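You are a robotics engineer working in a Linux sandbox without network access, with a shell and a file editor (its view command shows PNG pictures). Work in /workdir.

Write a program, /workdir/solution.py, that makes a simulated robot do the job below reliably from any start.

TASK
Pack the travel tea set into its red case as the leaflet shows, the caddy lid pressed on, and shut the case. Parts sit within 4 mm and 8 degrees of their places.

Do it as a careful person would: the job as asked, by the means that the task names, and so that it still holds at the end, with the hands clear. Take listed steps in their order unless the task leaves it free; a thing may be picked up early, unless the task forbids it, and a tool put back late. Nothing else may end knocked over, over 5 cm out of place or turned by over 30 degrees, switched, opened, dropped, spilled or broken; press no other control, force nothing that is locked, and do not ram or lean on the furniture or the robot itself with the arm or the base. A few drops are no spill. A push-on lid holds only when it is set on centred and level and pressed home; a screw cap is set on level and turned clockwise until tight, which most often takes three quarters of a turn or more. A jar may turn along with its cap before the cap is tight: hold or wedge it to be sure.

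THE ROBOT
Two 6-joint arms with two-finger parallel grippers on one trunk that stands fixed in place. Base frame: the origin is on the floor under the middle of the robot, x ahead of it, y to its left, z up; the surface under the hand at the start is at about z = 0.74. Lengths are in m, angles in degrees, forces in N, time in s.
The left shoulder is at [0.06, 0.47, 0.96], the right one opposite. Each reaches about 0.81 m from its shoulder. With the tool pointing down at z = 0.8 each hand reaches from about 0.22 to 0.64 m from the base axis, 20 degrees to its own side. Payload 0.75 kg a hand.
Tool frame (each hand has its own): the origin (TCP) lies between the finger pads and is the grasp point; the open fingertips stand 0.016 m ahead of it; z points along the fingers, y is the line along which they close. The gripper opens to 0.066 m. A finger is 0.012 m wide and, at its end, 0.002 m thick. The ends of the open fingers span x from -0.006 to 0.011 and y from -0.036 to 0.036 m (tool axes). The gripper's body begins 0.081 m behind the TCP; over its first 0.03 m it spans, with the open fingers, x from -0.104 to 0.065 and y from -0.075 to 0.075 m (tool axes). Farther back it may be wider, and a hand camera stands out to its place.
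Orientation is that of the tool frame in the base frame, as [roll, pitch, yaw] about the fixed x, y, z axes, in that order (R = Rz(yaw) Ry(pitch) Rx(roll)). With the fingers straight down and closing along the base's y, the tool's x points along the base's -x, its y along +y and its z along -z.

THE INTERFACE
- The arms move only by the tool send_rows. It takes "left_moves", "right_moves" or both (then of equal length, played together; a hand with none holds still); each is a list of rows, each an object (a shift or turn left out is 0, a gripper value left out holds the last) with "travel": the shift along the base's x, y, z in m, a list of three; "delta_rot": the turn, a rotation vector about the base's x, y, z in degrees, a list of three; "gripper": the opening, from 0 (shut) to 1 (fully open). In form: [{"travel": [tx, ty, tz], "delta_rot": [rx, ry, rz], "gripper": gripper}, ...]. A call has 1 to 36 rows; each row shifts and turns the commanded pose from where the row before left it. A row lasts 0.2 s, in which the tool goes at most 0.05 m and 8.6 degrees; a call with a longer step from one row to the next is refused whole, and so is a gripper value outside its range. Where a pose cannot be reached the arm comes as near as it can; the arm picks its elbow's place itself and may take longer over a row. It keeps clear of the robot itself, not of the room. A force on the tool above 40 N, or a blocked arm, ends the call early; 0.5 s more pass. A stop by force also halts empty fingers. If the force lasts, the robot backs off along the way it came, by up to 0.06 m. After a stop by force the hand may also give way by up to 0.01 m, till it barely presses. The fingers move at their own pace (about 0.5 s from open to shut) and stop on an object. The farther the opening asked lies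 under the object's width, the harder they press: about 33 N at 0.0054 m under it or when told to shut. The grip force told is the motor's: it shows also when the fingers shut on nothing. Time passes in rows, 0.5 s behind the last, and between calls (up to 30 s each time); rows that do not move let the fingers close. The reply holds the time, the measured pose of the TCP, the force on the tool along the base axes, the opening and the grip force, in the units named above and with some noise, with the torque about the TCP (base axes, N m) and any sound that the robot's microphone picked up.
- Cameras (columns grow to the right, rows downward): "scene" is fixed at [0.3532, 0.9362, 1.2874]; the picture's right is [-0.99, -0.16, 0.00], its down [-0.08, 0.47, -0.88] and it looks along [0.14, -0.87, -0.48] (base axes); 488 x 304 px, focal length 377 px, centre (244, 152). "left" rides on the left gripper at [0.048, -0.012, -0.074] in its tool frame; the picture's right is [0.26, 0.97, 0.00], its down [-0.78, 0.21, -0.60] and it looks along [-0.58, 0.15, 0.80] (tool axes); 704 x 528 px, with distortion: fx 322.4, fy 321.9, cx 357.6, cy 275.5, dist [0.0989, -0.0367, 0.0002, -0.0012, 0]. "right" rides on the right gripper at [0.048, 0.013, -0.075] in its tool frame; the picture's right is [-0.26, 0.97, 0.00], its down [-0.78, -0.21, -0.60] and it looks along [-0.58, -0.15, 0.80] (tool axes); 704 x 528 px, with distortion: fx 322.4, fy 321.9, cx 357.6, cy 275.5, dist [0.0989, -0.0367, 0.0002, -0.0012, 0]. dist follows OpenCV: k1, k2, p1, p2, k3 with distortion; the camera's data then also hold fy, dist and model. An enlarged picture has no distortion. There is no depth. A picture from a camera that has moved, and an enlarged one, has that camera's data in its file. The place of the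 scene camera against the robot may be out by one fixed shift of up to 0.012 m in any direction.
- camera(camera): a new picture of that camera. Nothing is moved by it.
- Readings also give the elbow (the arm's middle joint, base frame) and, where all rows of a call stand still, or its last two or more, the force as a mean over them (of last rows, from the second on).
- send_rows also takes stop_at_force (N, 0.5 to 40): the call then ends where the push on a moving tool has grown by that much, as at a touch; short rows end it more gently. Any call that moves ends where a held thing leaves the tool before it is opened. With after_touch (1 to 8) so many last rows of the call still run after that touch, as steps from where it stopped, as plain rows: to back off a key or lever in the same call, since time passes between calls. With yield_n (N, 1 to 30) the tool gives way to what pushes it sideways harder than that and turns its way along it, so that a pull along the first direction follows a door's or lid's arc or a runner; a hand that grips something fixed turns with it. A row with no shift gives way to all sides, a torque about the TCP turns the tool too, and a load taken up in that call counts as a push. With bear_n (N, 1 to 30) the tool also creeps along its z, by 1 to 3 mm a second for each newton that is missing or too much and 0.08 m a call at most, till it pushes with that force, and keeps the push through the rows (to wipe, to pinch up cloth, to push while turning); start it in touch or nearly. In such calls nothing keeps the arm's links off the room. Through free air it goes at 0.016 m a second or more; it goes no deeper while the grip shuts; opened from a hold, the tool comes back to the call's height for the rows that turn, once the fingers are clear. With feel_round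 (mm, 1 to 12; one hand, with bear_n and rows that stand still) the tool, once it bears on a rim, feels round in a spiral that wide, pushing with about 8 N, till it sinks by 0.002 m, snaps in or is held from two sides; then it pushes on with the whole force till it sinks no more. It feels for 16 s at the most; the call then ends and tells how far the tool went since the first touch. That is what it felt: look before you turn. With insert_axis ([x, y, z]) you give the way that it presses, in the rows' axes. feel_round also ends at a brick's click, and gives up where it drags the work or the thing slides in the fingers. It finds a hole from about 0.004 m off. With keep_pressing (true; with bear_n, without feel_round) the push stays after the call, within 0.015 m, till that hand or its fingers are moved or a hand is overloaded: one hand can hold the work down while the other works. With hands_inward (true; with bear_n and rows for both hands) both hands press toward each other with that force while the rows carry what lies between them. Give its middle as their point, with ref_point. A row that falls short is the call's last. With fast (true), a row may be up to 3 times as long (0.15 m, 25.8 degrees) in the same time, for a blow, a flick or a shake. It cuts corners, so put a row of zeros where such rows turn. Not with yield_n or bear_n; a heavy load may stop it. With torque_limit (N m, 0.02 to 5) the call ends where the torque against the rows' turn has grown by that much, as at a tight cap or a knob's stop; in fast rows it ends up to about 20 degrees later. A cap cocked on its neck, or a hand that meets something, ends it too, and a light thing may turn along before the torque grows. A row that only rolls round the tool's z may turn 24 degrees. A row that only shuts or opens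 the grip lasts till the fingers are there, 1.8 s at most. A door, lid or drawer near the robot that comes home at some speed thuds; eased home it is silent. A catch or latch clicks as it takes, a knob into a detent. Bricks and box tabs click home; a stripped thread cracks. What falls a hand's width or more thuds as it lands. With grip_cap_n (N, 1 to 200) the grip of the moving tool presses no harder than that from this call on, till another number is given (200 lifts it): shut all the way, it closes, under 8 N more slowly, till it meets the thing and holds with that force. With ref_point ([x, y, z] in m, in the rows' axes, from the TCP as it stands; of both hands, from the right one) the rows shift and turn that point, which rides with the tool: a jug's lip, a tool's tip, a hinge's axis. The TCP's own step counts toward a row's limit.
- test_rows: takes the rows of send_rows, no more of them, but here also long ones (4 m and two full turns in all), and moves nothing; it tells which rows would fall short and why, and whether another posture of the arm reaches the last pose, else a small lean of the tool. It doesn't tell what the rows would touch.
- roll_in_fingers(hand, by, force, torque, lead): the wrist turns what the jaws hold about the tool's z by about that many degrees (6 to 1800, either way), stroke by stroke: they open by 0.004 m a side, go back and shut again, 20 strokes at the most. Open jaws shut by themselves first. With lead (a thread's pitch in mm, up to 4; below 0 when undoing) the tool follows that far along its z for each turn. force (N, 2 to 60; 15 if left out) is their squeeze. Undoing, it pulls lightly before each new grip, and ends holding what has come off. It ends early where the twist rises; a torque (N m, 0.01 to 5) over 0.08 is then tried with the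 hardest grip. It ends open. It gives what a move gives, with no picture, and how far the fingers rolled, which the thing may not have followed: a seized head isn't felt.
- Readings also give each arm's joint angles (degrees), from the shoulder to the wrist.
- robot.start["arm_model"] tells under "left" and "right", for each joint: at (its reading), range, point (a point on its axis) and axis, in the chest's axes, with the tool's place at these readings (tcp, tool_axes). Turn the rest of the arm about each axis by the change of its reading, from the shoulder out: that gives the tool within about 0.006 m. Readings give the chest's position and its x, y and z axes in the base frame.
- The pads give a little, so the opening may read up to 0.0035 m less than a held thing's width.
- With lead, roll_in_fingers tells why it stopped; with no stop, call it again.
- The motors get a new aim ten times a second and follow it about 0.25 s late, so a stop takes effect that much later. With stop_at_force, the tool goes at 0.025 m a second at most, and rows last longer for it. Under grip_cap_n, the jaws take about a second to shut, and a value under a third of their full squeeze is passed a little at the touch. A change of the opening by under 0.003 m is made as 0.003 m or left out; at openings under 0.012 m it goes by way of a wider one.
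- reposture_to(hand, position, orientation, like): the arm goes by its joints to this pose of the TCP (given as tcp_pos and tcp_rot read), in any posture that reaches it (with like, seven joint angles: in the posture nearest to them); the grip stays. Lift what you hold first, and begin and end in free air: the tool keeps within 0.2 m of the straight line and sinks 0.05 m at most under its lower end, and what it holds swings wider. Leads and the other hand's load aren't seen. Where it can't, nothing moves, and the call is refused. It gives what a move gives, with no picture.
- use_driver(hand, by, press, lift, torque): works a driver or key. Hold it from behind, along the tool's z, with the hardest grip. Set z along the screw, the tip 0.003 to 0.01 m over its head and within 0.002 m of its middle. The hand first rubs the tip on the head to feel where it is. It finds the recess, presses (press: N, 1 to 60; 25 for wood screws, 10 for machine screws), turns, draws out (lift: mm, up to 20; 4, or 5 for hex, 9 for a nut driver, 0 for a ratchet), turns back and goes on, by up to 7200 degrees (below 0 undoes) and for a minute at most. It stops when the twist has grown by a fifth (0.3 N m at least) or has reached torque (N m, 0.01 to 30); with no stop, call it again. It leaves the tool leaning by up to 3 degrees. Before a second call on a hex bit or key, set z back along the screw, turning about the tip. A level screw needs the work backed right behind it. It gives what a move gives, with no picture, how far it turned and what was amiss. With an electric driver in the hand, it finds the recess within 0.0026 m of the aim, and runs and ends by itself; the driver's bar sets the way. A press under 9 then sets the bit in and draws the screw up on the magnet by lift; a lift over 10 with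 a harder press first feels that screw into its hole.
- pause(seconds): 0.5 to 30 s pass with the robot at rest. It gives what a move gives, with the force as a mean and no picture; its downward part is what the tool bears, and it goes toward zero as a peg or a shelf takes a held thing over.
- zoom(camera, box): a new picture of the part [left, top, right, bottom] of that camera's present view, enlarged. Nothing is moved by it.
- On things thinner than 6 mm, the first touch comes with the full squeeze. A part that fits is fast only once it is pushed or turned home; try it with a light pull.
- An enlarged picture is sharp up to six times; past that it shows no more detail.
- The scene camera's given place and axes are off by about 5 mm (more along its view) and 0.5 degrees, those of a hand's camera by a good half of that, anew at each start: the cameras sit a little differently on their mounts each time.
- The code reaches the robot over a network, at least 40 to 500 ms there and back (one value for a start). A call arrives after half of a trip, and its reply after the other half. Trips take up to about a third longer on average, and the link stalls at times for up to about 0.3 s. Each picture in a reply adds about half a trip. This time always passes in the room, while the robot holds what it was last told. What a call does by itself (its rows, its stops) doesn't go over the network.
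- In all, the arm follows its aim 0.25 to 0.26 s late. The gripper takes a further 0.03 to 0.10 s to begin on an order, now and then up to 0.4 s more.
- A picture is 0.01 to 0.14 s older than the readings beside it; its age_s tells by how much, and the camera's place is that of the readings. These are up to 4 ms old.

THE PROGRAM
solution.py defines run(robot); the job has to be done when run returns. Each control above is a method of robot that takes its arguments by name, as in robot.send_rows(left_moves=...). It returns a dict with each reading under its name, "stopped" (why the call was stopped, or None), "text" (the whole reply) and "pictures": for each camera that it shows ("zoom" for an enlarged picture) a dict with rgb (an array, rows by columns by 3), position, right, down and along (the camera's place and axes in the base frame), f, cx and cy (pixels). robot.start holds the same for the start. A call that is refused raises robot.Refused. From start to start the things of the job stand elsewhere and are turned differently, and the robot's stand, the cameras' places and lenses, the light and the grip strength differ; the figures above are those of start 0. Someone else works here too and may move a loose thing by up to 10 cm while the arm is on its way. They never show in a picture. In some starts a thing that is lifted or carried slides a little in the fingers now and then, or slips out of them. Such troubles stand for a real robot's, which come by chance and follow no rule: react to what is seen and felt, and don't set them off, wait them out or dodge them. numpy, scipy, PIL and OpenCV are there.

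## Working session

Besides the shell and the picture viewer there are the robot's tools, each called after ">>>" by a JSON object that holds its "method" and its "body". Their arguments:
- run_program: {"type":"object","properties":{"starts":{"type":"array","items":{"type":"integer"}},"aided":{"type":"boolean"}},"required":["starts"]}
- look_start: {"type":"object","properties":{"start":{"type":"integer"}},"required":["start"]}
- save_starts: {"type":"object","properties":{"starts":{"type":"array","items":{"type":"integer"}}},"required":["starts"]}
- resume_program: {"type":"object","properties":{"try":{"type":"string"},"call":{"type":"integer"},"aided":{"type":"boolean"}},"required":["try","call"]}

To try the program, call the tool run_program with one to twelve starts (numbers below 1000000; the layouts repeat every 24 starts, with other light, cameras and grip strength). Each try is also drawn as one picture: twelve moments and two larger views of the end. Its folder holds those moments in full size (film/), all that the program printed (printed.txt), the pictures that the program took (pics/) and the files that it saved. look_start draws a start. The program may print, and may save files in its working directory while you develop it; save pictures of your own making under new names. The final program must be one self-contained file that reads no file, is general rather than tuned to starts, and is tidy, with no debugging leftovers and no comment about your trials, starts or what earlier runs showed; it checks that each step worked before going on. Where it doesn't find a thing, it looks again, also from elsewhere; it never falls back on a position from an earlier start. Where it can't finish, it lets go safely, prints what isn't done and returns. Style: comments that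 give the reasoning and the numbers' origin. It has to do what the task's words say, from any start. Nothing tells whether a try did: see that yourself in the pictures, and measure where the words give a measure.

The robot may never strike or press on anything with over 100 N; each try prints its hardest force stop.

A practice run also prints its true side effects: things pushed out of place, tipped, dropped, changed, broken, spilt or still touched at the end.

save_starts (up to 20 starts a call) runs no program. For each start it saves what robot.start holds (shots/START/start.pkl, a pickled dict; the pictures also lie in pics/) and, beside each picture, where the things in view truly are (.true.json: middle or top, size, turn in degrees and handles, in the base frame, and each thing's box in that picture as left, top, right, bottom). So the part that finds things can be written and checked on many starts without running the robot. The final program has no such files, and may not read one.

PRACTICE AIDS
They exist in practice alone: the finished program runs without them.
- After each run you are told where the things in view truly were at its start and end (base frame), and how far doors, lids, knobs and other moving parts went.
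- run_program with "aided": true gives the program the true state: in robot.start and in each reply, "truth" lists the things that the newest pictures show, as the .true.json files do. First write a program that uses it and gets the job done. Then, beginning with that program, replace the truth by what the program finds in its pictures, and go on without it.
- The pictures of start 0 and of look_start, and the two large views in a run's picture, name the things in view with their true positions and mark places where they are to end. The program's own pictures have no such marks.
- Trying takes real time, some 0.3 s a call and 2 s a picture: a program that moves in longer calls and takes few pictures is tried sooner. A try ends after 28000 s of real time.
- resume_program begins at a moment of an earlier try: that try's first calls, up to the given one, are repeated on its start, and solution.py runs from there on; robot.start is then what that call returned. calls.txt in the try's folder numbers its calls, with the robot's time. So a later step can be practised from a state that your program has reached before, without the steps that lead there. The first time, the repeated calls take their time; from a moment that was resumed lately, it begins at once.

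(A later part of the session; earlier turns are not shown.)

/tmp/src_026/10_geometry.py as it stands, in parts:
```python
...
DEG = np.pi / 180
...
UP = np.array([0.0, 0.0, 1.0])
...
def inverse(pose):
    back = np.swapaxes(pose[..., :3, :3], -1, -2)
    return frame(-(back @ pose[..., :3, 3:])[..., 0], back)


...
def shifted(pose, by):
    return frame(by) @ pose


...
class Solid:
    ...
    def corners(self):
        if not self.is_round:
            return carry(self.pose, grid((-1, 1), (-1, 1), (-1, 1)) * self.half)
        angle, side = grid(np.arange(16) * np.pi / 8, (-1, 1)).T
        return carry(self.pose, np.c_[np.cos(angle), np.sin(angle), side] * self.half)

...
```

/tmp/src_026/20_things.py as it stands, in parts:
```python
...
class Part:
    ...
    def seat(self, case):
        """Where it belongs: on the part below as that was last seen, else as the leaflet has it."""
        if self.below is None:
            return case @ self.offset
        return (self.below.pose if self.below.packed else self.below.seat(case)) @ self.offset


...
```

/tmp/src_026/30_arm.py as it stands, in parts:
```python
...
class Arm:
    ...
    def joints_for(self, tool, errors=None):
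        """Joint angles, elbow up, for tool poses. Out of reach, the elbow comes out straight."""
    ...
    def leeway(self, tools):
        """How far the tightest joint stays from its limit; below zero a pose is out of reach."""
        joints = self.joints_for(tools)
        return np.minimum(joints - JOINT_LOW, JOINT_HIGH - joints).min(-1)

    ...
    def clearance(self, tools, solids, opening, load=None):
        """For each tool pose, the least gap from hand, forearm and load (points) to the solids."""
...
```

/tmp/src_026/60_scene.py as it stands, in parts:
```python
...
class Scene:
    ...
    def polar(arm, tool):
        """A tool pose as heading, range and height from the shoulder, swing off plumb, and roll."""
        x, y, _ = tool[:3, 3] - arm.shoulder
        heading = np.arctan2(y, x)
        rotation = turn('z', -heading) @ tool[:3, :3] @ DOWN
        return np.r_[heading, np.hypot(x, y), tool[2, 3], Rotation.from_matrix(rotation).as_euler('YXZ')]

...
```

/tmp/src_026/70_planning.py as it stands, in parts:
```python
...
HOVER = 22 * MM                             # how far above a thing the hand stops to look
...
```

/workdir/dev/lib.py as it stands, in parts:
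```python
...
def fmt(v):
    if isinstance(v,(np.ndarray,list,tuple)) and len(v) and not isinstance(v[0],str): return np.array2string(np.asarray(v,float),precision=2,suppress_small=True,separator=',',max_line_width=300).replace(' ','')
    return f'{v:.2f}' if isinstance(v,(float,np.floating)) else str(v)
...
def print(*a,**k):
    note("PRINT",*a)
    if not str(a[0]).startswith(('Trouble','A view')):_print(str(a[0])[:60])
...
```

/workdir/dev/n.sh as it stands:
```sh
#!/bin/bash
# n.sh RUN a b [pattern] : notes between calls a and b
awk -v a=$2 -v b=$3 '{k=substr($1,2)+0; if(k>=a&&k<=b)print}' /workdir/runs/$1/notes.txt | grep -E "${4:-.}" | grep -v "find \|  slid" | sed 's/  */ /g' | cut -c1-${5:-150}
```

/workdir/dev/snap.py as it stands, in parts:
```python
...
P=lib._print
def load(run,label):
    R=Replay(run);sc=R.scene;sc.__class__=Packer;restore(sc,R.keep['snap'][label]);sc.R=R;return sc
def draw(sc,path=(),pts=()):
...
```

```bash
cd /workdir; cat src/90_packing.py
```

```text
# ---------------------------------------------------------------- packing

FIRM = 34                                   # N: push fits and catches take up to 25, the joints' friction some more


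class Packer(Watcher):
    """Does the job, looking before and after each step."""

    unsure = False                          # whether there has been trouble since things were last seen

    # -- taking and leaving

    def reach_down(self, arm, tool):
        """Lowers the open fingers round what they are to grip."""
        left = arm.lower(PAD, carry(tool, PAD[None])[0], 7 * MM, 20 * MM)
        arm.relax()
        if left > 3 * MM:
            raise Trouble('something is in the way of the fingers')

    def take(self, arm, part, grip):
        arm.width = width_in(part, grip)
        self.travel(arm, backed_off(part, part.pose @ grip), opening_for(arm.width))
        view = View(arm)
        self.see_part([view], part)
        self.review(view, but=part)
        arm.settle(clear_of(part, part.pose @ grip), 3 * MM)
        self.reach_down(arm, part.pose @ grip)
        self.see_part([View(arm)], part)
        arm.set_fingers(arm.width - 10 * MM)            # far enough under its width for the full squeeze
        note('opening', arm.opening / MM, 'width', part.width / MM)  #DEV
        arm.held, arm.hold = part, inverse(arm.tool) @ part.pose
        arm.hold[1, 3] -= carry(arm.hold @ grip, PAD[None])[0, 1]       # the fingers centre it
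        arm.hold = inverse(settled(part, inverse(arm.hold)[None])[0])
        arm.settle(shifted(arm.tool, (HOVER + part.depth * bool(self.supports(part, part.pose))) * UP), 6 * MM)
        self.see_held(View(arm))

    def carry_over(self, arm, pose, height):
        """Brings the held part above a pose. Returns the turn, if any, that it is best set down with."""
        strain, turns = self.strain(arm, arm.held, pose, inverse(arm.hold)[None], spare=0)
        if not np.isfinite(strain[0]):
            raise Trouble(f'the {arm.held.name} cannot be set down as it is held')
        self.travel(arm, shifted(pose @ turns[0] @ inverse(arm.hold), height * UP))
        return turns[0]

    def let_go(self, arm):
        """Opens the fingers and lifts them off. Returns a view from there."""
        part = arm.held
        arm.relax()
        part.pose, arm.held = arm.tool @ arm.hold, None
        arm.set_fingers(opening_for(arm.width))
        gripping = arm.tool
        arm.settle(clear_of(part, gripping), 5 * MM)
        arm.glide(backed_off(part, gripping))
        return View(arm)

    def set_aside(self, arm, pose):
        part = arm.held
        pose = pose @ self.carry_over(arm, pose, HOVER)
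        view = View(arm)
        self.see_held(view)
        self.review(view)
        arm.settle(shifted(pose @ inverse(arm.hold), HOVER / 2 * UP), 3 * MM)
        arm.touch_down(arm.hold[:3, 3], pose[:3, 3])
        note('aside', ((arm.tool @ arm.hold)[:3, 3] - pose[:3, 3]) / MM)  #DEV
        view = self.let_go(arm)
        part.pose = upright((*part.pose[:2, 3], TABLE), yaw_of(part.pose))
        self.see_part([view], part)

    def put_down(self, arm):
        """Sets the held part on the table, at a place from which it can be taken afresh."""
        seating = self.seating(arm.held)
        for onward in (seating, np.zeros(seating.shape)):       # in a grip that will seat it, or else in any
            pose = self.stopover(arm.held, arm, inverse(arm.hold)[None], np.zeros(1), onward)[2]
            if pose is not None:
                return self.set_aside(arm, pose)
        raise Trouble(f'there is no place to put the {arm.held.name} down')

    # -- seating

    def take_aim(self, arm):
        """One picture of the held part and its seat: most errors are the same for both, and drop out."""
        view, part = View(arm), arm.held
        if not self.see_held(view):
            raise Trouble(f'the {part.name} cannot be made out in the fingers')
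        self.see_case(view)
        if part.below is not None:
            fit = self.fit_home([view], part.below, 2 * MM)
            if fit.hits > 25 and fit.share > 0.5:
                part.below.pose = fit.pose

    def seat(self, arm):
        part = arm.held
        spin = self.carry_over(arm, part.seat(self.case), part.depth + HOVER)

        def tool_at(height):
            return shifted(part.seat(self.case) @ spin @ inverse(arm.hold), height * UP)

        for attempt in range(10):
            self.take_aim(arm)
            arm.settle(tool_at(part.depth + 8 * MM), 3 * MM)
            # If it keeps landing on the rim, the aim itself may be off: it is then varied, along a spiral.
            varied = turn('z', 2.4 * attempt) @ (0.15 * MM * max(attempt - 1, 0), 0, 0)
            foot, bottom = arm.hold[:3, 3], part.seat(self.case)[:3, 3] + varied
            arm.lower(foot, bottom + (part.depth + 2.5 * MM) * UP, 3 * MM, 20 * MM)
            if arm.lower(foot, bottom + (part.depth - 3 * MM) * UP, 1.5 * MM, 7 * MM) < 1.5 * MM:
                # It is let go only once it is well inside; what is tight goes no deeper by itself.
                left = arm.lower(foot, bottom, 3 * MM, (3 if part.is_tight else 9) * MM)
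                if part.is_tight or left < part.depth / 2 + 2 * MM:
                    break
            # Only a little way up: should the stopper have caught after all, the caddy stays in its hole.
            arm.glide(tool_at(part.depth + 8 * MM))
        else:
            raise Trouble(f'the {part.name} does not go into its seat')
        view = self.let_go(arm)
        self.see_case(view)
        part.pose = part.seat(self.case) @ spin
        if not part.period:
            self.see_part([view], part)
        if part.period or not (part.is_tight or self.sits_well(part)):
            self.see_from_above(part, view)

    def misfit(self, part):
        """How far a part is off its seat, as a share of the 4 mm and 8 degrees that the job allows."""
        off = inverse(part.seat(self.case)) @ part.pose
        middle = part.height / 2 * UP
        twist = wrap(yaw_of(off), part.period) if part.period else 0
        return max(norm(carry(off, middle[None])[0] - middle) / (4 * MM), np.hypot(tilt_of(off), twist) / (8 * DEG))

    def sits_well(self, part):
        """A tight fit centres its part by itself; the others leave some of the allowance for the error of seeing."""
        return part.snapped if part.snaps else self.misfit(part) < (1 if part.is_tight else 0.7)

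    def press(self, places, without):
        """Presses on one of the places with shut fingers, harder and harder until something snaps in.

        Returns how far above the place the fingertips were in the end.
        """
        arm, tool, tip = self.plan_push(places, without)
        place = carry(tool, tip[None])[0]
        self.travel(arm, shifted(tool, HOVER * UP), 0)
        arm.settle(shifted(tool, HOVER / 2 * UP), 3 * MM)
        arm.touch_down(tip, place)
        touching, height = arm.joints, (arm.place_of(tip) - place)[2]
        for push in np.arange(6, FIRM + 1, 4):
            if self.heard_catch():
                break
            try:
                arm.bear_down(touching, push)
            except Trouble:
                if push < 30:
                    raise
                break                       # with the friction that it reads, the robot's own limit is reached
            height = (arm.place_of(tip) - place)[2]
            note('  push', push, arm.force, (arm.place_of(tip) - place) / MM)  #DEV
        arm.relax()
        arm.glide(shifted(tool, HOVER * UP))
        arm.set_fingers(0.03)               # so that the camera sees between them
        return height

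    def heard_catch(self):
        return any(sound in arm.heard for arm in self.arms for sound in ('snap', 'click'))

    def listen_afresh(self):
        for arm in self.arms:
            arm.heard = ''

    def press_home(self, part):
        self.press(carry(part.pose, part.height * UP[None]), [part])
        part.snapped = self.heard_catch()
        view = View(self.busy)
        self.see_case(view)
        self.see_part([view], part)

    def bring(self, part, arm, grip, stopover):
        note('plan', part.name, arm.side, **self.noted)  #DEV
        self.take(arm, part, grip)
        self.listen_afresh()
        if stopover is None:
            self.seat(arm)
        else:
            self.set_aside(arm, stopover)

    def move(self, part, keep_off=None):
        """Brings a part to its seat or a step nearer to it; with keep_off, out of the way of these solids."""
        for _ in range(4):
            try:
                plan = self.plan(part, keep_off)
            except Trouble:
                if keep_off or self.can_pack(part):
                    self.bring(*self.plan_clearing(part, keep_off))
                else:
                    self.place_case()
            else:
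                return self.bring(part, *plan)
        raise Trouble(f'the {part.name} stays hemmed in')

    def pack(self, part):
        presses = 0
        for _ in range(6):
            if self.sits_well(part) and (presses or part.snapped or not part.is_tight):
                part.pose = upright((*part.pose[:2, 3], part.seat(self.case)[2, 3]), yaw_of(part.pose))
                part.packed = True
                return
            if part.is_tight and self.misfit(part) < 2 and presses < 3:
                self.press_home(part)
                presses += 1
            else:
                self.move(part)
                presses = 0
        raise Trouble(f'the {part.name} does not come to sit in its place')

    def sort_cups(self):
        """The cups are alike, so each is to go to the hole on its own side."""
        cups = [part for part in self.loose_parts() if part.kind == 'cup']
        for cup, pose in zip(cups, sorted((cup.pose for cup in cups), key=lambda pose: (inverse(self.case) @ pose)[0, 3])):
            cup.pose = pose

    def inspect(self):
        """Looks at all that can still be seen in the case, and packs again what has left its place."""
        tops = list({part.stack: part for part in self.parts}.values())     # the last of each stack
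        for part in tops:
            if not part.packed:
                self.pack(part)
        points = np.concatenate([carry(part.pose, part.outline[::12, 0]) for part in tops])
        views = self.anchored(self.scan(self.nearest_first(self.case[:3, 3])[0], points, 3, (0.18, 0.3)))
        if not views:
            raise Trouble('the packed case cannot be seen')
        for part in tops:
            self.see_part(views, part)
            part.packed = self.sits_well(part)
            if not part.packed:
                raise Trouble(f'the {part.name} has left its place')

    # -- the case

    def stroke(self, path):
        """Pinches the foam and slides the case some way along a path. Returns the rest of the path."""
        arm, grip, width, steps = self.plan_stroke(path)
        self.travel(arm, shifted(self.case @ grip, 0.04 * UP), opening_for(width))
        view = View(arm)
        self.see_case(view)
        self.review(view)
        arm.settle(shifted(self.case @ grip, 0.02 * UP), 3 * MM)
        self.reach_down(arm, self.case @ grip)
        arm.set_fingers(width - 10 * MM)
        note('pinch', arm.opening / MM, width / MM)  #DEV
        hold, trim = inverse(arm.tool) @ self.case, arm.trim
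        try:
            for case in path[:steps]:
                arm.follow(shifted(case @ inverse(hold), MM * UP), pace=0.3)
                # The trim makes up for the case's drag, but must not build up against the table.
                arm.trim = trim + 0.8 * (arm.trim - trim)
                note('  slid', as_six(inverse(case) @ arm.tool @ hold) / ([MM] * 3 + [DEG] * 3), arm.force, arm.opening / MM)  #DEV
        finally:
            arm.trim, case = trim, arm.tool @ hold
            self.put_case(upright((*case[:2, 3], FOAM_TOP), yaw_of(case)))
        arm.relax()
        arm.set_fingers(opening_for(width))
        arm.settle(shifted(arm.tool, 0.04 * UP), 6 * MM)
        self.find_case_again()
        return path[steps:]

    def place_case(self):
        """Slides the case to where the hands can work in it, unless they can as it stands."""
        for _ in range(3):
            if self.is_workable():
                return
            goal, swing, parts = self.plan_case()
            path = self.slide_to(goal, swing)
            # What the tray and the open lid sweep over, with 2 cm to spare.
            swept = [Solid.between(case, (-0.18, -0.135, -0.03), (0.18, 0.23, 0.03)) for case in path[::-3]]
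            for part in parts:
                self.move(part, swept + case_solids(goal))
            while len(path):
                path = self.stroke(path)

    def lower_lid(self):
        """Leads the lid down by its handle, held so lightly that the bar turns in the fingers."""
        cost, arm, rows = self.plan_lid()
        if not np.isfinite(cost):
            raise Trouble('neither hand can reach the handle')
        note('lid', arm.side, cost, rows[::4].ravel() / DEG)  #DEV
        tools = np.concatenate([self.handle_grips(row[0], row[None, 1:]) for row in rows])
        back = frame((0, 0, -0.03))
        self.travel(arm, tools[0] @ back, 24 * MM)
        arm.settle(tools[0], 2 * MM)
        arm.send([arm.aim] * 6, 0, grip_cap_n=8)
        for tool, angle in zip(tools[1:], rows[1:, 0]):
            if not 6 * MM < arm.opening < 15 * MM:          # the bar is 10 mm thick
                raise Trouble('the handle is not in the fingers')
            arm.follow(tool, pace=0.3 if angle > 10 * DEG else 0.1, free=False)
            self.lid_angle = angle
            note('  lid', angle / DEG, (arm.place_of(PAD) - carry(tool, PAD[None])[0]) / MM, arm.force, arm.opening / MM)  #DEV
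        arm.relax()
        arm.set_fingers(20 * MM, grip_cap_n=200)
        arm.glide(arm.tool @ back)

    def shut(self):
        if self.lid_angle > 4 * DEG:
            self.listen_afresh()
            self.lower_lid()
        near_front = grid(span(60, 30) * MM, (-85 * MM,), (HINGE[2] + LID_DEPTH,))
        height = self.press(carry(self.case, near_front), ['lid'])
        note('shut', self.heard_catch(), height / MM)  #DEV
        if not self.heard_catch() and height > 3 * MM:
            raise Trouble('the lid does not go down')

    # -- going on after trouble

    def withdraw(self, arm):
        """Frees the hand from whatever it was at: straight up, or back along the fingers if there is more room."""
        arm.relax()
        if arm.held:
            with contextlib.suppress(Trouble):
                self.feel_held(arm)
        if not arm.held and arm.squeeze > 3:
            arm.set_fingers(opening_for(arm.opening), grip_cap_n=200)
        steps = grid((0,), (0,), np.arange(0.01, 0.051, 0.01))
        ways = [shifted(arm.tool, steps), arm.tool @ frame(-steps)][:1 if arm.held else 2]
        ways = [way[np.minimum.accumulate(arm.leeway(way)) > -3 * DEG] for way in ways]
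        solids = self.solids([arm.held, 'lost'])
        rooms = [min(arm.clearance(way, solids, arm.opening).min(), 2 * MM) if len(way) else -1 for way in ways]
        if max(rooms) > -1:
            arm.follow(ways[np.argmax(rooms)])

    def regroup(self):
        """After trouble nothing is taken for granted: the hand is freed, and the things are seen afresh."""
        self.withdraw(self.busy)
        if self.lid_angle < LID_OPEN:
            self.see_lid()
        else:
            self.find_case_again()
        self.find_lost()
        for arm in self.arms:
            if arm.held:
                self.put_down(arm)

    def insist(self, step, *things):
        for attempt in range(7):
            try:
                if self.unsure:
                    self.regroup()
                self.unsure = False
                mark(' '.join([step.__name__] + [thing.name for thing in things]) + "'" * attempt)  #DEV
                return step(*things)
            except Trouble as trouble:
                print('Trouble:', trouble)
                self.unsure = True
        raise Trouble('no way on was found')

    def do_job(self):
        self.calibrate()
        self.survey()
        with contextlib.suppress(Trouble):  # it is tried again when a part can't be packed otherwise
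            self.insist(self.place_case)
        self.sort_cups()
        for part in self.parts:
            self.insist(self.pack, part)
        self.insist(self.inspect)
        self.insist(self.shut)

    def clear_hands(self):
        for arm in sorted(self.arms, key=lambda arm: arm is not self.busy):
            try:
                if arm.held:
                    self.put_down(arm)
                self.park(arm)
            except Trouble as trouble:
                print(f'The {arm.side} hand stays where it is:', trouble)


def run(robot):
    packer = Packer(robot)
    try:
        packer.do_job()
        print('The tea set is packed and the case is shut.')
    except Trouble as trouble:
        unpacked = [part.name for part in packer.parts if not part.packed]
        print(f'Not done, as {trouble}. The case is not shut. Not packed:', ', '.join(unpacked) or 'nothing')
        with contextlib.suppress(Trouble):
            packer.withdraw(packer.busy)
    packer.clear_hands()
```

```bash
cd /workdir; cat dev/devhead.py; cat dev/snap.py; dev/n.sh 026_start39 95 420 . 170 | head -150
```

```text
# ---- DEV ----
import pickle, time
LOG=[];NOTES=[]
def fmt(v):
    if isinstance(v,(np.ndarray,list,tuple)) and len(v) and not isinstance(v[0],str): return np.array2string(np.asarray(v,float),precision=2,suppress_small=True,separator=',',max_line_width=300).replace(' ','')
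    return f'{v:.2f}' if isinstance(v,(float,np.floating)) else str(v)
def note(*a,**k):
    s=f'[{len(LOG)}] '+' '.join(map(fmt,a))+' '+' '.join(f'{n}={fmt(v)}' for n,v in k.items());NOTES.append(s)
    if globals().get('ECHO'):_print(s)
_print=print
def print(*a,**k):
    note("PRINT",*a)
    if not str(a[0]).startswith(('Trouble','A view')):_print(str(a[0])[:60])
class Recorder:
    def __init__(s,r): s._r=r;s.start=r.start;s.Refused=r.Refused
    def __getattr__(s,n):
        def call(**k):
            o=getattr(s._r,n)(**k);e=dict(o);e['pictures']={c:{a:b for a,b in p.items() if a!='rgb'} for c,p in o['pictures'].items()}
            LOG.append((n,k,e))
            if o['stopped']:note('STOPPED',o['stopped'])
            for line in o['text'].split('\n'):
                if 'sound' in line or 'heard' in line:note('SOUND',line)
            return o
        return call
def truth_of(name):
    for n,k,o in LOG[::-1]:
        if o['pictures']: return [t for t in o.get('truth',[]) if t['name'].endswith(name)]
    return []
def dev_run(f,robot):
    t0=time.time();c0=time.process_time()
    try: f(Recorder(robot))
    finally:
        note('real',time.time()-t0,'cpu',time.process_time()-c0)
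        st=dict(robot.start);st['pictures']={c:{a:b for a,b in p.items() if a!='rgb'} for c,p in st['pictures'].items()}
        pickle.dump((st,LOG,globals().get('KEEP')),open('log.pkl','wb'));open('notes.txt','w').write('\n'.join(NOTES)+'\n')
KEEP={'snap':{},'fits':[]};SC=[]
def state_of(sc):
    ix=lambda p:None if p is None else sc.parts.index(p)
    return pickle.loads(pickle.dumps(dict(case=sc.case,lid=sc.lid_angle,table=vars(sc.table),fixtures=[vars(f) for f in sc.fixtures],
      parts=[{k:v for k,v in vars(p).items() if k in('pose','packed','offset','name')} for p in sc.parts],
      arms=[{**{k:v for k,v in vars(a).items() if k not in('robot','lens')},'held':ix(a.held)} for a in sc.arms])))
def restore(sc,st):
    sc.case,sc.lid_angle=st['case'],st['lid'];sc.table=Solid(**st['table']);sc.fixtures=[Solid(**f) for f in st['fixtures']]
    for p,d in zip(sc.parts,st['parts']):p.pose,p.packed=d['pose'],d['packed']
    for a,d in zip(sc.arms,st['arms']):vars(a).update(d);a.held=None if d['held'] is None else sc.parts[d['held']]
_si=Scene.__init__
def _sinit(s,robot): _si(s,robot);SC[:]=[s]
Scene.__init__=_sinit
_vi=View.__init__
def _vinit(s,arm):
    _vi(s,arm);s.call=len(LOG)-1
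    if LOG:KEEP['snap'][s.call]=state_of(SC[0])
View.__init__=_vinit
def mark(label): KEEP['snap'][label]=state_of(SC[0]);KEEP.setdefault('marks',{})[label]=len(LOG);note('=====',label,'t',next((o['clock'] for n,k,o in LOG[::-1] if 'clock' in o),0))
def shown(label,view,outline,fit,six):
    KEEP['fits'].append((view.call,label,outline[:,0].astype('f4')[view.trace(outline,fit.pose)[2]],fit.pose,fit.hits,fit.share))
    note('  see',label,f'{fit.hits}/{fit.seen}',np.round(six/([MM]*3+[DEG]*3),1))
def resumed(cls,robot,folder,label):
    st,_,keep=pickle.load(open(f'/workdir/runs/{folder}/log.pkl','rb'))
    for p in st['pictures'].values():p['rgb']=np.zeros((528,704,3))
    now=robot.start;robot.start=robot._r.start=st;sc=cls(robot);restore(sc,keep['snap'][label])
    return sc
TRACE=[]
def trace():
    note('    low',len(TRACE),' '.join('%.1f,%.1f,%.1f'%tuple(-o/MM) for o in TRACE[-7:]));KEEP.setdefault('low',[]).append((len(LOG),np.array(TRACE)));TRACE.clear()
from replay import *
import sys,warnings;warnings.simplefilter('ignore')
P=lib._print
def load(run,label):
    R=Replay(run);sc=R.scene;sc.__class__=Packer;restore(sc,R.keep['snap'][label]);sc.R=R;return sc
def draw(sc,path=(),pts=()):
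    im=np.full((330,560,3),255,np.uint8);px=lambda p:np.int32(np.c_[(0.65-p[:,1])*400,(0.95-p[:,0])*400])
    def poly(s,c):cv2.polylines(im,[cv2.convexHull(px(s.corners()))],True,c,1)
    for c in path:
        for s in case_solids(c)[0:6:5]:poly(s,(200,220,255))
    for s in sc.solids()+[sc.table]:poly(s,(0,0,0))
    for p in sc.parts:
        if p.pose is not None:cv2.putText(im,p.name[:2]+p.name[-2:],tuple(px(p.pose[None,:3,3])[0]-(10,0)),0,.33,(0,0,200))
    for q in pts:cv2.circle(im,tuple(px(q[None])[0]),1,(0,160,0))
    return im
[121] STOPPED stopped in row 4 (left hand): the force on the tool passed its limit at 40 N (the readings are from after the stop); the commanded pose is now the measured 
[121] PRINT Trouble: the left arm: stopped in row 4 (left hand): the force on the tool passed its limit at 40 N (the readings are from after the stop); the commanded pose
[126] see case 333/333 [4.5,9.2,-0.4,-0.,-0.,-4.8] 
[126] ===== place_case' t 260.90 
[126] ===== pack tongs t 260.90 
[126] plan tongs left cost=2.20 direct=2.20 grip=[180.,20.,0.] via=None
[128] see tongs 156/162 [-0.3,1.2,-0.7,0.,-0.,-0.1] 
[134] low 6 -1.6,-0.3,19.3 -0.1,-0.4,17.1 1.2,-0.7,11.9 2.4,-0.9,6.3 2.7,-1.4,3.0 0.5,-0.7,-0.9 
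[136] see tongs 127/162 [0.,-0.,-0.4,-0.,0.,0.1] 
[137] opening 14.80 width 16.00 
[139] see held 84/91 [-2.4,0.,0.9,0.6,-0.1,0.1] 
[142] see held 81/90 [-0.1,0.1,0.7,-0.6,-0.2,0.4] 
[142] see case 93/101 [-0.2,0.4,-0.5,-0.1,0.,0.1] 
[145] low 3 -0.8,-1.0,4.6 -0.4,-1.5,2.5 -0.6,-0.8,-1.5 
[150] low 6 -0.6,-0.8,4.0 -0.2,-0.5,4.1 -0.2,-0.0,0.9 -0.1,-0.0,0.9 0.1,-0.3,0.9 0.6,-0.1,-0.9 
[154] low 5 0.6,-0.1,3.1 0.7,-0.2,3.1 1.1,-0.5,3.1 1.3,-0.6,3.1 1.4,-0.6,3.1 
[159] see case 77/86 [-0.,-0.1,-0.2,-0.1,0.,0.] 
[163] see tongs 249/494 [1.,1.3,0.,-0.,-0.,0.2] 
[163] see tongs 377/494 [1.6,1.,3.2,-0.2,-2.9,-0.] 
[163] above tongs 0.90 -0.04 -152.76 [-153.] 
[163] plan tongs right cost=0.53 direct=0.53 grip=[180.,10.,0.] via=None
[166] see tongs 111/162 [1.9,1.7,0.,0.,0.,0.2] 
[166] see tongs 139/162 [6.6,2.1,7.1,5.2,-3.3,-0.4] 
[173] low 6 -1.7,1.0,16.7 -0.4,2.5,16.7 1.8,2.4,12.8 1.1,1.2,5.8 0.8,0.5,1.5 0.0,-0.7,-2.4 
[175] see tongs 93/170 [2.,2.3,0.,0.,-0.,0.2] 
[175] see tongs 140/170 [3.1,0.,4.6,-4.,-3.7,-0.8] 
[176] opening 15.20 width 16.00 
[178] see held 48/54 [-1.3,-0.6,5.2,-0.9,-1.7,0.1] 
[180] see held 48/54 [0.9,0.1,-0.3,-0.4,-1.8,-0.4] 
[180] see case 81/89 [0.8,0.9,0.4,0.1,0.,-0.2] 
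[184] low 3 0.6,0.8,5.2 1.2,1.5,5.1 -0.6,-1.5,-1.7 
[187] low 4 -0.6,-1.5,3.8 -0.2,-1.2,4.4 0.8,-0.2,5.8 1.1,0.6,6.4 
[189] see held 49/55 [-1.,-0.1,0.4,-0.5,1.7,0.6] 
[189] see case 68/78 [-0.3,-0.2,-0.3,0.,0.,-0.] 
[195] low 6 0.1,-1.0,3.8 0.3,-0.8,4.0 1.1,0.7,4.5 2.1,2.1,5.0 1.1,1.0,2.2 0.1,0.7,-0.3 
[206] low 12 0.5,1.3,2.5 0.3,1.2,1.3 0.5,1.3,1.4 0.5,1.4,1.3 0.7,1.5,1.5 0.8,1.5,1.5 0.8,1.5,1.7 
[208] see held 46/57 [2.3,0.,-0.8,0.3,2.,0.] 
[208] see case 74/80 [0.5,0.,0.4,0.1,0.,0.] 
[217] low 8 0.2,0.8,6.1 -0.2,0.5,3.9 -0.4,0.6,2.3 -0.1,0.7,2.3 0.3,1.3,1.6 0.1,0.9,0.5 -0.6,0.0,-1.5 
[223] low 7 -0.6,0.0,4.0 -0.5,0.0,4.0 -0.3,0.4,4.0 0.9,0.4,4.1 1.6,0.9,3.9 1.3,0.8,2.1 0.6,-0.6,-0.2 
[231] low 9 0.5,-1.0,0.7 0.5,-1.0,0.6 0.5,-1.1,0.6 0.8,-0.5,0.6 0.8,-0.3,0.6 1.0,-0.1,0.6 1.1,0.4,0.3 
[236] see case 81/89 [-0.2,-0.1,-0.,0.,0.,0.] 
[240] see tongs 268/480 [-4.6,0.,0.1,0.,0.,-0.5] 
[240] see tongs 357/479 [-3.,-0.1,1.8,1.,3.5,-0.1] 
[240] above tongs 0.77 -0.05 -152.91 [-153.] 
[240] plan tongs right cost=0.51 direct=0.51 grip=[180.,10.,0.] via=None
[242] see tongs 110/162 [-9.9,0.2,0.,0.,0.,-0.6] 
[242] see tongs 137/162 [-4.5,0.2,1.9,1.6,2.6,-0.2] 
[248] low 6 -1.5,-0.5,18.5 -0.6,0.5,19.4 0.5,1.7,13.3 1.1,2.8,8.6 0.6,1.7,2.1 -0.3,0.4,-1.1 
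[250] see tongs 89/162 [-1.6,0.4,0.1,0.,0.1,-0.7] 
[250] see tongs 130/162 [-5.5,-0.,2.7,0.4,2.,-0.3] 
[251] opening 15.20 width 16.00 
[253] see held 47/58 [0.4,-0.1,-0.7,-0.8,-2.1,0.] 
[255] see held 53/63 [3.9,-0.2,-0.1,-0.1,1.4,0.5] 
[255] see case 80/89 [-0.1,-0.4,-0.2,0.,0.,-0.] 
[260] low 5 -0.4,-2.0,3.2 1.5,0.3,6.1 2.2,1.6,6.2 1.4,0.9,2.6 -0.6,-0.7,-2.1 
[267] low 8 -0.6,-0.8,2.5 -0.5,-0.5,2.6 -0.5,-0.4,2.6 0.1,0.5,1.6 0.7,1.2,1.6 0.8,1.2,1.4 0.8,1.3,-1.7 
[273] low 7 0.8,1.3,2.3 0.8,1.0,1.5 0.9,1.0,1.3 1.0,1.1,1.5 1.0,1.1,1.5 1.0,1.2,1.6 0.8,0.9,1.7 
[278] see case 75/83 [0.2,0.1,0.1,0.,0.,0.] 
[282] see tongs 230/502 [1.3,-0.6,0.1,0.,0.,-0.3] 
[282] see tongs 408/502 [-3.5,-1.1,3.1,-0.3,2.8,0.2] 
[282] above tongs 1.13 0.19 -152.66 [-153.] 
[282] plan tongs right cost=0.50 direct=0.50 grip=[180.,10.,0.] via=None
[284] see tongs 91/162 [-11.,-0.6,0.,0.,0.,-0.3] 
[284] see tongs 127/162 [-3.3,-0.8,3.3,1.2,2.7,0.2] 
[287] settle 2 [-0.87,-0.54,-2.11] 
[293] low 7 -0.9,-0.5,14.9 0.2,0.7,14.1 0.1,0.6,12.5 0.3,0.4,7.0 1.2,1.5,3.7 1.1,1.3,1.4 1.2,0.9,0.2 
[295] see tongs 105/162 [-2.8,-0.3,0.1,0.,0.1,-0.4] 
[295] see tongs 148/170 [-3.1,-1.9,3.8,-2.9,2.4,0.2] 
[296] opening 14.80 width 16.00 
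[298] see held 48/58 [-1.9,-0.1,1.6,-0.8,-1.3,0.1] 
[300] see held 52/60 [2.3,-0.2,0.1,-0.1,1.8,0.7] 
[300] see case 86/93 [-0.1,-0.1,-0.2,0.,0.,-0.] 
[304] settle 3 [-1.59,0.6,0.32] 
[310] low 7 -1.6,0.7,5.8 0.1,1.1,7.7 1.1,2.4,7.9 1.5,3.2,6.9 -0.3,0.6,0.9 -0.2,0.8,0.7 -0.4,0.8,0.1 
[315] low 6 -0.4,0.8,5.6 -0.2,-0.2,3.6 -0.2,-0.2,3.5 -0.0,0.3,2.9 0.2,0.6,2.8 0.0,0.2,0.3 
[318] low 4 0.0,0.2,4.3 0.2,-0.0,2.8 0.1,-0.3,0.5 -0.1,-0.8,-1.1 
[323] see case 79/85 [0.1,0.2,-0.,0.,0.,0.] 
[327] see tongs 369/490 [-0.8,0.1,-0.1,0.,-0.1,0.3] 
[327] above tongs 0.20 0.30 -152.55 [-153.] 
[327] ===== pack scoop t 534.20 
[327] plan scoop right cost=0.35 direct=0.35 grip=[0.,5.,0.] via=None
[330] see scoop 111/129 [-0.1,0.2,0.5,0.,-0.,0.] 
[330] see cup 3 37/48 [2.6,4.6,0.1,-0.,0.,-0.] 
[335] low 5 -1.5,1.1,18.0 -0.3,1.1,15.6 0.4,0.8,7.8 0.6,-0.3,2.1 1.5,-0.5,0.2 
[337] see scoop 105/125 [0.1,-0.1,0.1,-0.,0.,0.] 
[338] opening 26.60 width 28.00 
[340] see held 89/102 [0.1,-0.3,0.3,-0.,0.1,-0.4] 
[343] see held 90/102 [0.1,0.,-0.1,-0.2,-0.,0.1] 
[343] see case 108/117 [-0.4,-0.2,0.4,0.,0.1,0.1] 
[349] low 6 0.8,-0.8,3.7 1.6,0.4,4.2 1.5,2.6,4.6 1.1,2.8,3.1 0.5,2.3,1.1 0.0,1.7,-0.3 
[354] low 6 0.0,1.7,5.2 -0.9,0.4,3.5 -0.6,0.9,3.2 -0.5,1.2,2.9 -0.7,-0.3,1.1 -0.9,-1.3,-1.3 
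[355] low 2 -0.9,-1.3,2.7 -0.4,-1.7,0.3 
[360] see case 138/148 [-0.,-0.2,0.1,0.,0.1,0.1] 
[364] see scoop 273/309 [1.3,0.7,-0.,0.,0.,-0.3] 
[364] above scoop 0.35 -0.33 -153.05 [27.] 
[364] ===== pack teapot t 596.40 
[364] plan teapot right cost=0.52 direct=0.52 grip=[-150.,20.,-0.] via=None
[366] see teapot 117/138 [-0.7,0.2,-0.1,0.,-0.,-0.5] 
[366] see teapot lid 81/118 [0.1,0.5,-1.1,0.,-0.,0.] 
[373] low 7 -0.8,1.0,32.0 1.0,0.8,26.6 1.4,0.4,19.6 0.8,-0.1,12.8 0.5,-0.4,5.8 1.2,-0.2,1.2 -0.2,-0.3,-0.3 
[375] see teapot 117/136 [0.1,-0.1,0.1,-0.,0.,0.] 
[376] opening 58.50 width 60.00 
[378] see held 102/111 [0.6,-0.4,-0.2,-0.6,0.,0.3] 
[378] PRINT Trouble: the right arm has no clear way 
[382] see case 139/139 [0.1,-0.1,0.,0.,0.,-0.2] 
[382] PRINT Trouble: the right arm has no clear way 
[386] see case 149/149 [0.,-0.2,0.1,0.,0.,0.] 
[386] PRINT Trouble: the right arm has no clear way 
[390] see case 144/144 [-0.,0.2,-0.1,0.,0.,-0.] 
[390] PRINT Trouble: the right arm has no clear way 
[394] see case 135/135 [-0.6,-0.2,0.2,0.,0.,0.1] 
[397] see held 104/113 [-0.1,-0.,0.1,0.6,-0.1,1.6] 
[397] see cup 3 42/42 [-2.4,-3.7,2.2,0.,-0.,-0.] 
[404] low 7 -0.1,0.3,9.2 1.8,-0.4,9.6 3.3,-0.8,9.0 1.5,-0.7,5.9 1.3,-1.0,3.8 0.8,-1.0,0.8 0.0,-0.6,-1.0 
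[407] low 4 0.0,-0.6,4.0 0.3,-0.6,2.6 0.8,-0.5,2.4 0.9,-0.4,2.3 
[407] aside [0.94,-0.37,-0.7] 
[412] see teapot 120/148 [0.5,0.5,-0.9,-0.,-0.,0.8] 
[412] ===== pack teapot'''' t 695.40 
[412] plan teapot right cost=0.27 direct=0.27 grip=[-150.,20.,-0.] via=None
[414] see teapot 120/144 [0.,-0.3,0.,-0.,0.,0.6] 
[414] see cup 3 59/60 [-0.1,-0.2,0.5,0.,-0.,0.] 
```

```bash
cd /workdir; ls runs/026_start39 runs/026_start39/film; cat dev/show.py; cat dev/tr.py; cat dev/j.py; cat dev/mv.py
```

```text
runs/026_start39:
calls.txt
film
film.png
log.pkl
notes.txt
pics
printed.txt
solution.py

runs/026_start39/film:
00_0s.png
01_31s.png
02_75s.png
03_102s.png
04_128s.png
05_217s.png
06_275s.png
07_386s.png
08_481s.png
09_605s.png
10_828s.png
11_879s.png
# show.py RUN cols scale call[:x0,y0,x1,y1] ...   overlays of the fits made in those pictures
from replay import *
from mont import mont
import sys
R=Replay(sys.argv[1]);ims=[];sc=float(sys.argv[3])
for a in sys.argv[4:]:
    a,*box=a.split(':');i=max(c for c in R.calls if c<int(a));im=cv2.imread(R.file[i]);im=(255*(im/255)**.6).astype(np.uint8)
    x0,y0,x1,y1=map(int,box[0].split(',')) if box else (0,0,704,528)
    im=cv2.resize(im[y0:y1,x0:x1],None,fx=sc,fy=sc,interpolation=cv2.INTER_CUBIC if sc>1 else cv2.INTER_AREA)
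    restore(R.scene,R.keep['snap'][i]);v=R.view(i)
    for c,label,pts,pose,hits,share in R.keep['fits']:
        if c==i:
            for q in (v.pixels(carry(pose,pts))+.5-(x0,y0))*sc-.5:cv2.circle(im,tuple(np.int32(np.round(q))),1,(0,255,0) if label in('held','case') else (0,0,255),-1)
    cv2.putText(im,a,(3,14),0,.5,(0,255,255));ims.append(im)
mont(ims,'/workdir/dev/m.png',int(sys.argv[2]))
# tr.py RUN a b name... : truth of things at each picture
import pickle,sys
st,L,K=pickle.load(open(f'/workdir/runs/{sys.argv[1]}/log.pkl','rb'));last={}
for i,(n,k,o) in enumerate(L):
    if int(sys.argv[2])<=i+1<=int(sys.argv[3]) and o['pictures']:
        s=[]
        for t in o.get('truth',[]):
            if any(t['name'].endswith(x) for x in sys.argv[4:]):
                d=f"{t['name'].split()[-1]} {t['centre']} z{t.get('foot_top_z')} yaw{t.get('yaw')} "+' '.join(f'{a}={t[a]}' for a in ('tilt','now','lean') if a in t)
                if d not in last:s.append(d)
                last[d]=1
        if s:print(i+1,' | '.join(s))
# j.py RUN a b : commands and joints
from snap import *
R=Replay(sys.argv[1])
for i in range(int(sys.argv[2])-1,int(sys.argv[3])):
    n,k,o=R.log[i]
    if n=='send_rows':
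        s='left' if 'left_moves' in k else 'right';a=R.arm[s];a.read(o)
        P(i+1,s[0],len(k[s+'_moves']),fmt(np.round(1000*np.sum([r['travel'] for r in k[s+'_moves']],0),1)),fmt(np.array(o[s+'_tcp_pos'])*1000),fmt((a.joints/DEG).round(1)),fmt(np.round(o[s+'_force'])),o[s+'_opening'])
# mv.py RUN a b : things that moved between replies (not the held ones)
import pickle,sys,numpy as np
st,L,K=pickle.load(open(f'/workdir/runs/{sys.argv[1]}/log.pkl','rb'));last={}
for i,(n,k,o) in enumerate(L):
    for t in o.get('truth',[]):
        old=last.setdefault(t['name'],[]);c=np.array(t['centre'])
        j=min(range(len(old)),key=lambda j:np.linalg.norm(c-old[j]['centre']),default=None)
        if j is None or 'cup' in t['name'] and np.linalg.norm(c-old[j]['centre'])>.03:old.append(t);continue
        d=c-old[j]['centre']
        if np.linalg.norm(d)>.0025 or abs(t.get('tilt',0)-old[j].get('tilt',0))>3:
            held=any(np.linalg.norm(c-o[s+'_tcp_pos'])<.06 and o[s+'_finger_force']>3 for s in('left','right') if s+'_tcp_pos' in o)
            if int(sys.argv[2])<=i+1<=int(sys.argv[3]) and not held and 'case lid' not in t['name']:print(i+1,n,t['name'],np.round(d*1000),t['centre'],t.get('yaw'),t.get('tilt'))
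            old[j]=t
```

```bash
cd /workdir; dev/n.sh 026_start39 0 95 "case to|stroke|plan|PRINT|leaflet" 170; dev/n.sh 026_start39 412 600 "plan|PRINT|=====" 170; cat > dev/t80.py <<'E'
from snap import *
sc=load('026_start39',377)
arm=sc.arms[0];part=arm.held
P('held',part.name,'tool',fmt(arm.tool[:3,3]),fmt(arm.joints/DEG))
pose=part.seat(sc.case)
strain,turns=sc.strain(arm,part,pose,inverse(arm.hold)[None],spare=0)
tool=shifted(pose@turns[0]@inverse(arm.hold),(part.depth+HOVER)*UP)
P(strain,fmt(tool[:3,3]),fmt(arm.joints_for(tool)/DEG))
solids=sc.solids(without=[part]);ld=part.corners(arm.hold)
P(arm.clearance(np.array([arm.tool,tool]),solids,arm.opening,ld), arm.leeway(np.array([arm.tool,tool]))/DEG)
P(fmt(sc.polar(arm,arm.tool)),fmt(sc.polar(arm,tool)))
im=draw(sc,pts=[arm.tool[:3,3],tool[:3,3]]);cv2.imwrite('/workdir/dev/m.png',cv2.resize(im,None,fx=1.6,fy=1.6))
E
cd dev; python3 t80.py
```

```text
[76] leaflet 2.93 378 0.80 [636.3,336.81,743.12] -89.78 
[76] case to [0.38,-0.04] -100.00 165.56 
[76] stroke left [145.,-64.5,-9.] 15.00 33 of 45 
[412] ===== pack teapot'''' t 695.40 
[412] plan teapot right cost=0.27 direct=0.27 grip=[-150.,20.,-0.] via=None
[427] PRINT Trouble: the right arm has no clear way 
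[450] ===== pack teapot''''' t 760.80 
[450] plan teapot right cost=0.21 direct=0.21 grip=[-150.,20.,-0.] via=None
[466] PRINT Trouble: the right arm has no clear way 
[489] ===== pack teapot'''''' t 829.80 
[489] plan teapot right cost=0.19 direct=0.19 grip=[-150.,20.,-0.] via=None
[504] PRINT Trouble: the right arm has no clear way 
[504] PRINT Not done, as no way on was found. The case is not shut. Not packed: teapot, basket, teapot lid, jug, strainer, caddy, stopper, caddy lid, cup 1, cup 2, cup 3,
held teapot tool [0.29,-0.39,0.81] [3.92,-72.23,129.03,26.26,41.4,-133.86]
[0.04517237] [0.52,-0.03,0.84] [42.58,-27.23,40.72,4.38,54.9,-16.16]
[0.05 0.02] [20.97040782 17.52662214]
[0.33,0.24,0.81,0.04,0.35,1.71] [0.76,0.63,0.84,-0.34,0.08,0.22]
```

View /workdir/dev/m.png

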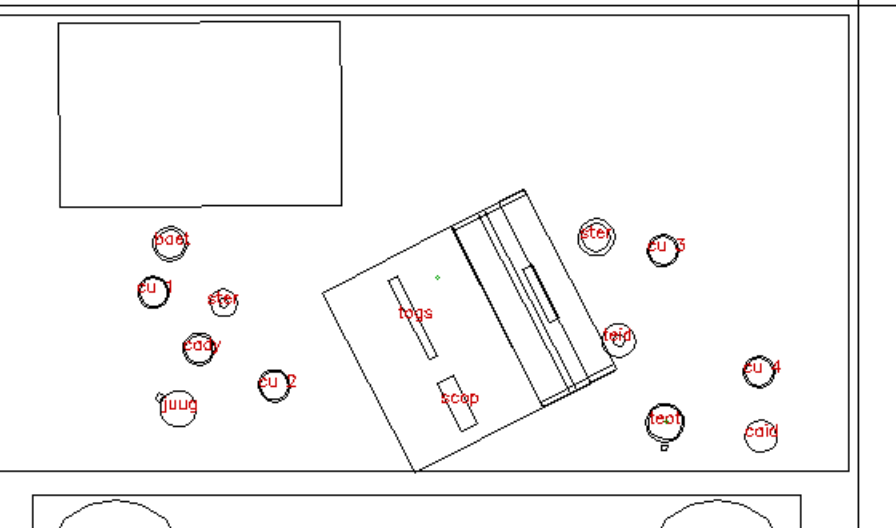

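```bash
cd /workdir; grep -n "=====" runs/026_start27/notes.txt | head -5; a=$(grep "===== pack tongs t" runs/026_start27/notes.txt | sed 's/\[\([0-9]*\)\].*/\1/'); dev/n.sh 026_start27 $a $((a+50)) . 190; cat > dev/t81.py <<'E'
# t81.py RUN a b name : truth of a thing at every call, with opening and force
import pickle,sys,numpy as np
st,L,K=pickle.load(open(f'/workdir/runs/{sys.argv[1]}/log.pkl','rb'))
for i in range(int(sys.argv[2])-1,int(sys.argv[3])):
    n,k,o=L[i]
    s='left' if 'left_moves' in k else 'right'
    for t in o.get('truth',[]):
        if t['name'].endswith(sys.argv[4]) and n=='send_rows':
            print(i+1,s[0],t['centre'],t.get('yaw'),t.get('tilt'),o[s+'_opening'],o[s+'_finger_force'],o[s+'_force'],np.round(1000*np.sum([r['travel'] for r in k[s+'_moves']],0),1))
E
python3 dev/t81.py 026_start27 $((a+8)) $((a+45)) tongs
```

```text
67:[76] ===== place_case t 154.10 
68:[76] ===== pack tongs t 154.10 
90:[134] ===== pack tongs' t 276.10 
93:[138] ===== pack tongs'' t 311.80 
96:[142] ===== pack tongs''' t 348.20 
[76] leaflet 2.64 257 0.78 [683.65,334.4,746.4] -98.82 
[76] taken caddy lid 0.60 
[76] taken basket 0.54 
[76] taken jug 0.53 
[76] taken stopper 0.48 
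[76] taken cup 0.47 
[76] taken strainer 0.46 
[76] taken cup 0.43 
[76] taken tongs 0.42 
[76] taken scoop 0.39 
[76] taken caddy 0.39 
[76] taken cup 0.38 
[76] taken cup 0.33 
[76] taken teapot lid 0.30 
[76] taken teapot 0.26 
[76] ===== place_case t 154.10 
[76] ===== pack tongs t 154.10 
[76] plan tongs left cost=0.72 direct=0.72 grip=[0.,10.,0.] via=None
[78] see tongs 102/162 [0.7,-0.9,0.1,0.,0.,0.2] 
[84] low 6 2.2,-1.1,15.8 4.0,-1.7,14.7 3.2,-1.9,11.0 2.7,-1.8,3.9 2.1,-0.5,1.1 2.2,0.1,-0.9 
[86] see tongs 125/159 [0.5,0.6,-1.3,0.,-0.1,-0.3] 
[87] opening 14.90 width 16.00 
[89] see held 87/97 [-0.6,0.2,0.4,-0.9,0.6,-0.8] 
[92] see held 81/99 [-1.2,0.5,3.8,-1.3,1.2,0.4] 
[92] see case 83/88 [-1.1,0.4,0.2,-0.,0.,0.] 
[98] low 6 -0.3,-0.7,3.6 -0.0,-1.0,3.6 1.2,-2.0,4.2 0.3,-1.6,1.9 0.7,-1.9,1.7 -0.6,-0.5,-0.9 
[103] low 6 -0.6,-0.5,4.6 0.0,-0.4,4.6 0.1,-0.3,3.8 -0.2,-0.2,2.4 -0.1,-0.0,1.1 0.5,0.0,-0.3 
[107] low 5 0.5,0.0,3.7 1.0,-0.0,3.2 1.6,-1.0,2.6 2.1,-1.5,2.6 2.4,-1.9,2.5 
[112] see case 151/170 [0.1,-0.,0.,0.,-0.,-0.] 
[116] see tongs 189/490 [-0.5,-2.,-0.1,0.,0.,0.4] 
[116] see tongs 400/510 [-0.4,5.9,3.6,32.4,0.1,0.7] 
[116] above tongs 4.05 0.66 -82.76 [-83.] 
[116] plan tongs left cost=6.05 direct=inf grip=[2.12,4.53,-25.08] via=[0.49,0.34]
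[118] see tongs 63/170 [1.1,10.6,-0.,-0.,0.,0.7] 
[118] see tongs 107/170 [0.2,9.2,5.,52.4,0.3,0.6] 
84 l [0.585, 0.484, 0.748] 91.0 0 0.0289 0.2 [3.3, -1.8, 3.9] [-1.   0.3 -1.3]
85 l [0.585, 0.484, 0.748] 91.0 0 0.0289 0.1 [5.8, 0.1, -1.4] [ 5.  -2.4  9. ]
87 l [0.588, 0.484, 0.748] 91.0 1 0.0149 29.5 [5.0, -0.3, -0.3] [0. 0. 0.]
88 l [0.588, 0.485, 0.769] 91.0 0 0.0149 29.2 [2.7, -0.8, -3.1] [ 0.2 -0.2 22.2]
90 l [0.43, 0.224, 0.838] -29.0 4 0.0149 29.3 [11.3, -6.3, -3.9] [-183.7 -222.6   72.4]
91 l [0.406, 0.049, 0.801] -84.0 1 0.0149 29.3 [-4.1, 3.1, -2.3] [   2.2 -161.3  -36.8]
93 l [0.407, 0.049, 0.789] -84.0 2 0.0149 29.5 [7.3, -6.4, -1.2] [ 2.7  1.2 -9.9]
94 l [0.407, 0.048, 0.789] -85.0 2 0.0149 29.5 [1.9, -2.2, 0.2] [ 0.2  0.4 -3. ]
95 l [0.408, 0.047, 0.79] -85.0 2 0.0149 29.6 [3.6, -3.9, 1.3] [ 0.   0.6 -3. ]
96 l [0.408, 0.048, 0.787] -85.0 2 0.0149 29.1 [4.5, -5.9, 2.2] [-0.7  1.  -3. ]
97 l [0.408, 0.047, 0.787] -85.0 2 0.0149 28.9 [4.5, -4.1, 2.6] [-0.2  0.9 -1.8]
98 l [0.406, 0.049, 0.785] -85.0 2 0.0149 29.3 [4.7, -4.0, 2.1] [-0.4  1.  -1.7]
99 l [0.407, 0.049, 0.785] -85.0 2 0.0149 29.1 [1.8, -2.2, 4.1] [ 0.4  0.3 -1.5]
100 l [0.407, 0.049, 0.784] -85.0 2 0.0149 29.2 [3.2, -3.4, 3.7] [-0.   0.2 -1.5]
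101 l [0.407, 0.049, 0.783] -85.0 2 0.0149 29.4 [-0.5, 1.0, 3.9] [-0.1  0.2 -1.5]
102 l [0.407, 0.049, 0.781] -85.0 2 0.0149 29.2 [-2.4, 1.5, 4.0] [ 0.1  0.1 -1.5]
103 l [0.408, 0.049, 0.78] -85.0 2 0.0149 29.5 [0.2, -0.5, 3.6] [ 0.1  0.  -1.3]
104 l [0.408, 0.049, 0.779] -85.0 2 0.0149 28.8 [-2.0, 2.4, 6.7] [-0.3 -0.  -3. ]
105 l [0.409, 0.048, 0.778] -85.0 1 0.0149 29.9 [0.8, -0.4, 9.1] [-0.6  0.  -2.7]
106 l [0.409, 0.048, 0.778] -85.0 1 0.0149 29.3 [5.0, -3.2, 12.5] [-1.   0.6 -2.3]
107 l [0.409, 0.048, 0.778] -85.0 0 0.0149 29.2 [4.8, -4.1, 12.9] [-1.   0.9 -2.3]
108 l [0.409, 0.048, 0.778] -85.0 0 0.0149 29.7 [-4.3, 3.8, -2.7] [ 6.7 -6.2 18.9]
109 l [0.409, 0.048, 0.774] -83.0 33 0.0289 0.1 [-0.1, -0.7, -2.2] [0. 0. 0.]
110 l [0.409, 0.048, 0.774] -83.0 33 0.0289 0.1 [-2.4, 1.7, -2.2] [-0.8  0.2 17.5]
111 l [0.409, 0.048, 0.774] -83.0 33 0.0289 0.0 [7.8, -7.0, -0.2] [-2.  13.6 16.3]
113 l [0.409, 0.048, 0.774] -83.0 33 0.0659 0.1 [11.8, -19.0, 0.5] [-24.2 -50.1  30.1]
115 l [0.409, 0.048, 0.774] -83.0 33 0.0659 0.0 [13.6, -14.3, 3.0] [28.5 17.8 55.1]
117 l [0.409, 0.048, 0.774] -83.0 33 0.0289 0.1 [-2.2, 2.4, -1.1] [-15.   26.8 -93.3]
119 l [0.409, 0.048, 0.774] -83.0 33 0.0289 0.1 [0.7, 0.2, -0.7] [ -0.7  -8.9 -25.7]
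120 l [0.409, 0.048, 0.774] -83.0 33 0.0289 0.0 [-0.6, 0.1, -1.3] [1.7 3.2 0.3]
121 l [0.409, 0.048, 0.774] -83.0 33 0.0289 0.0 [-1.2, 2.4, 2.8] [ 0.6 -1.  -7. ]
```

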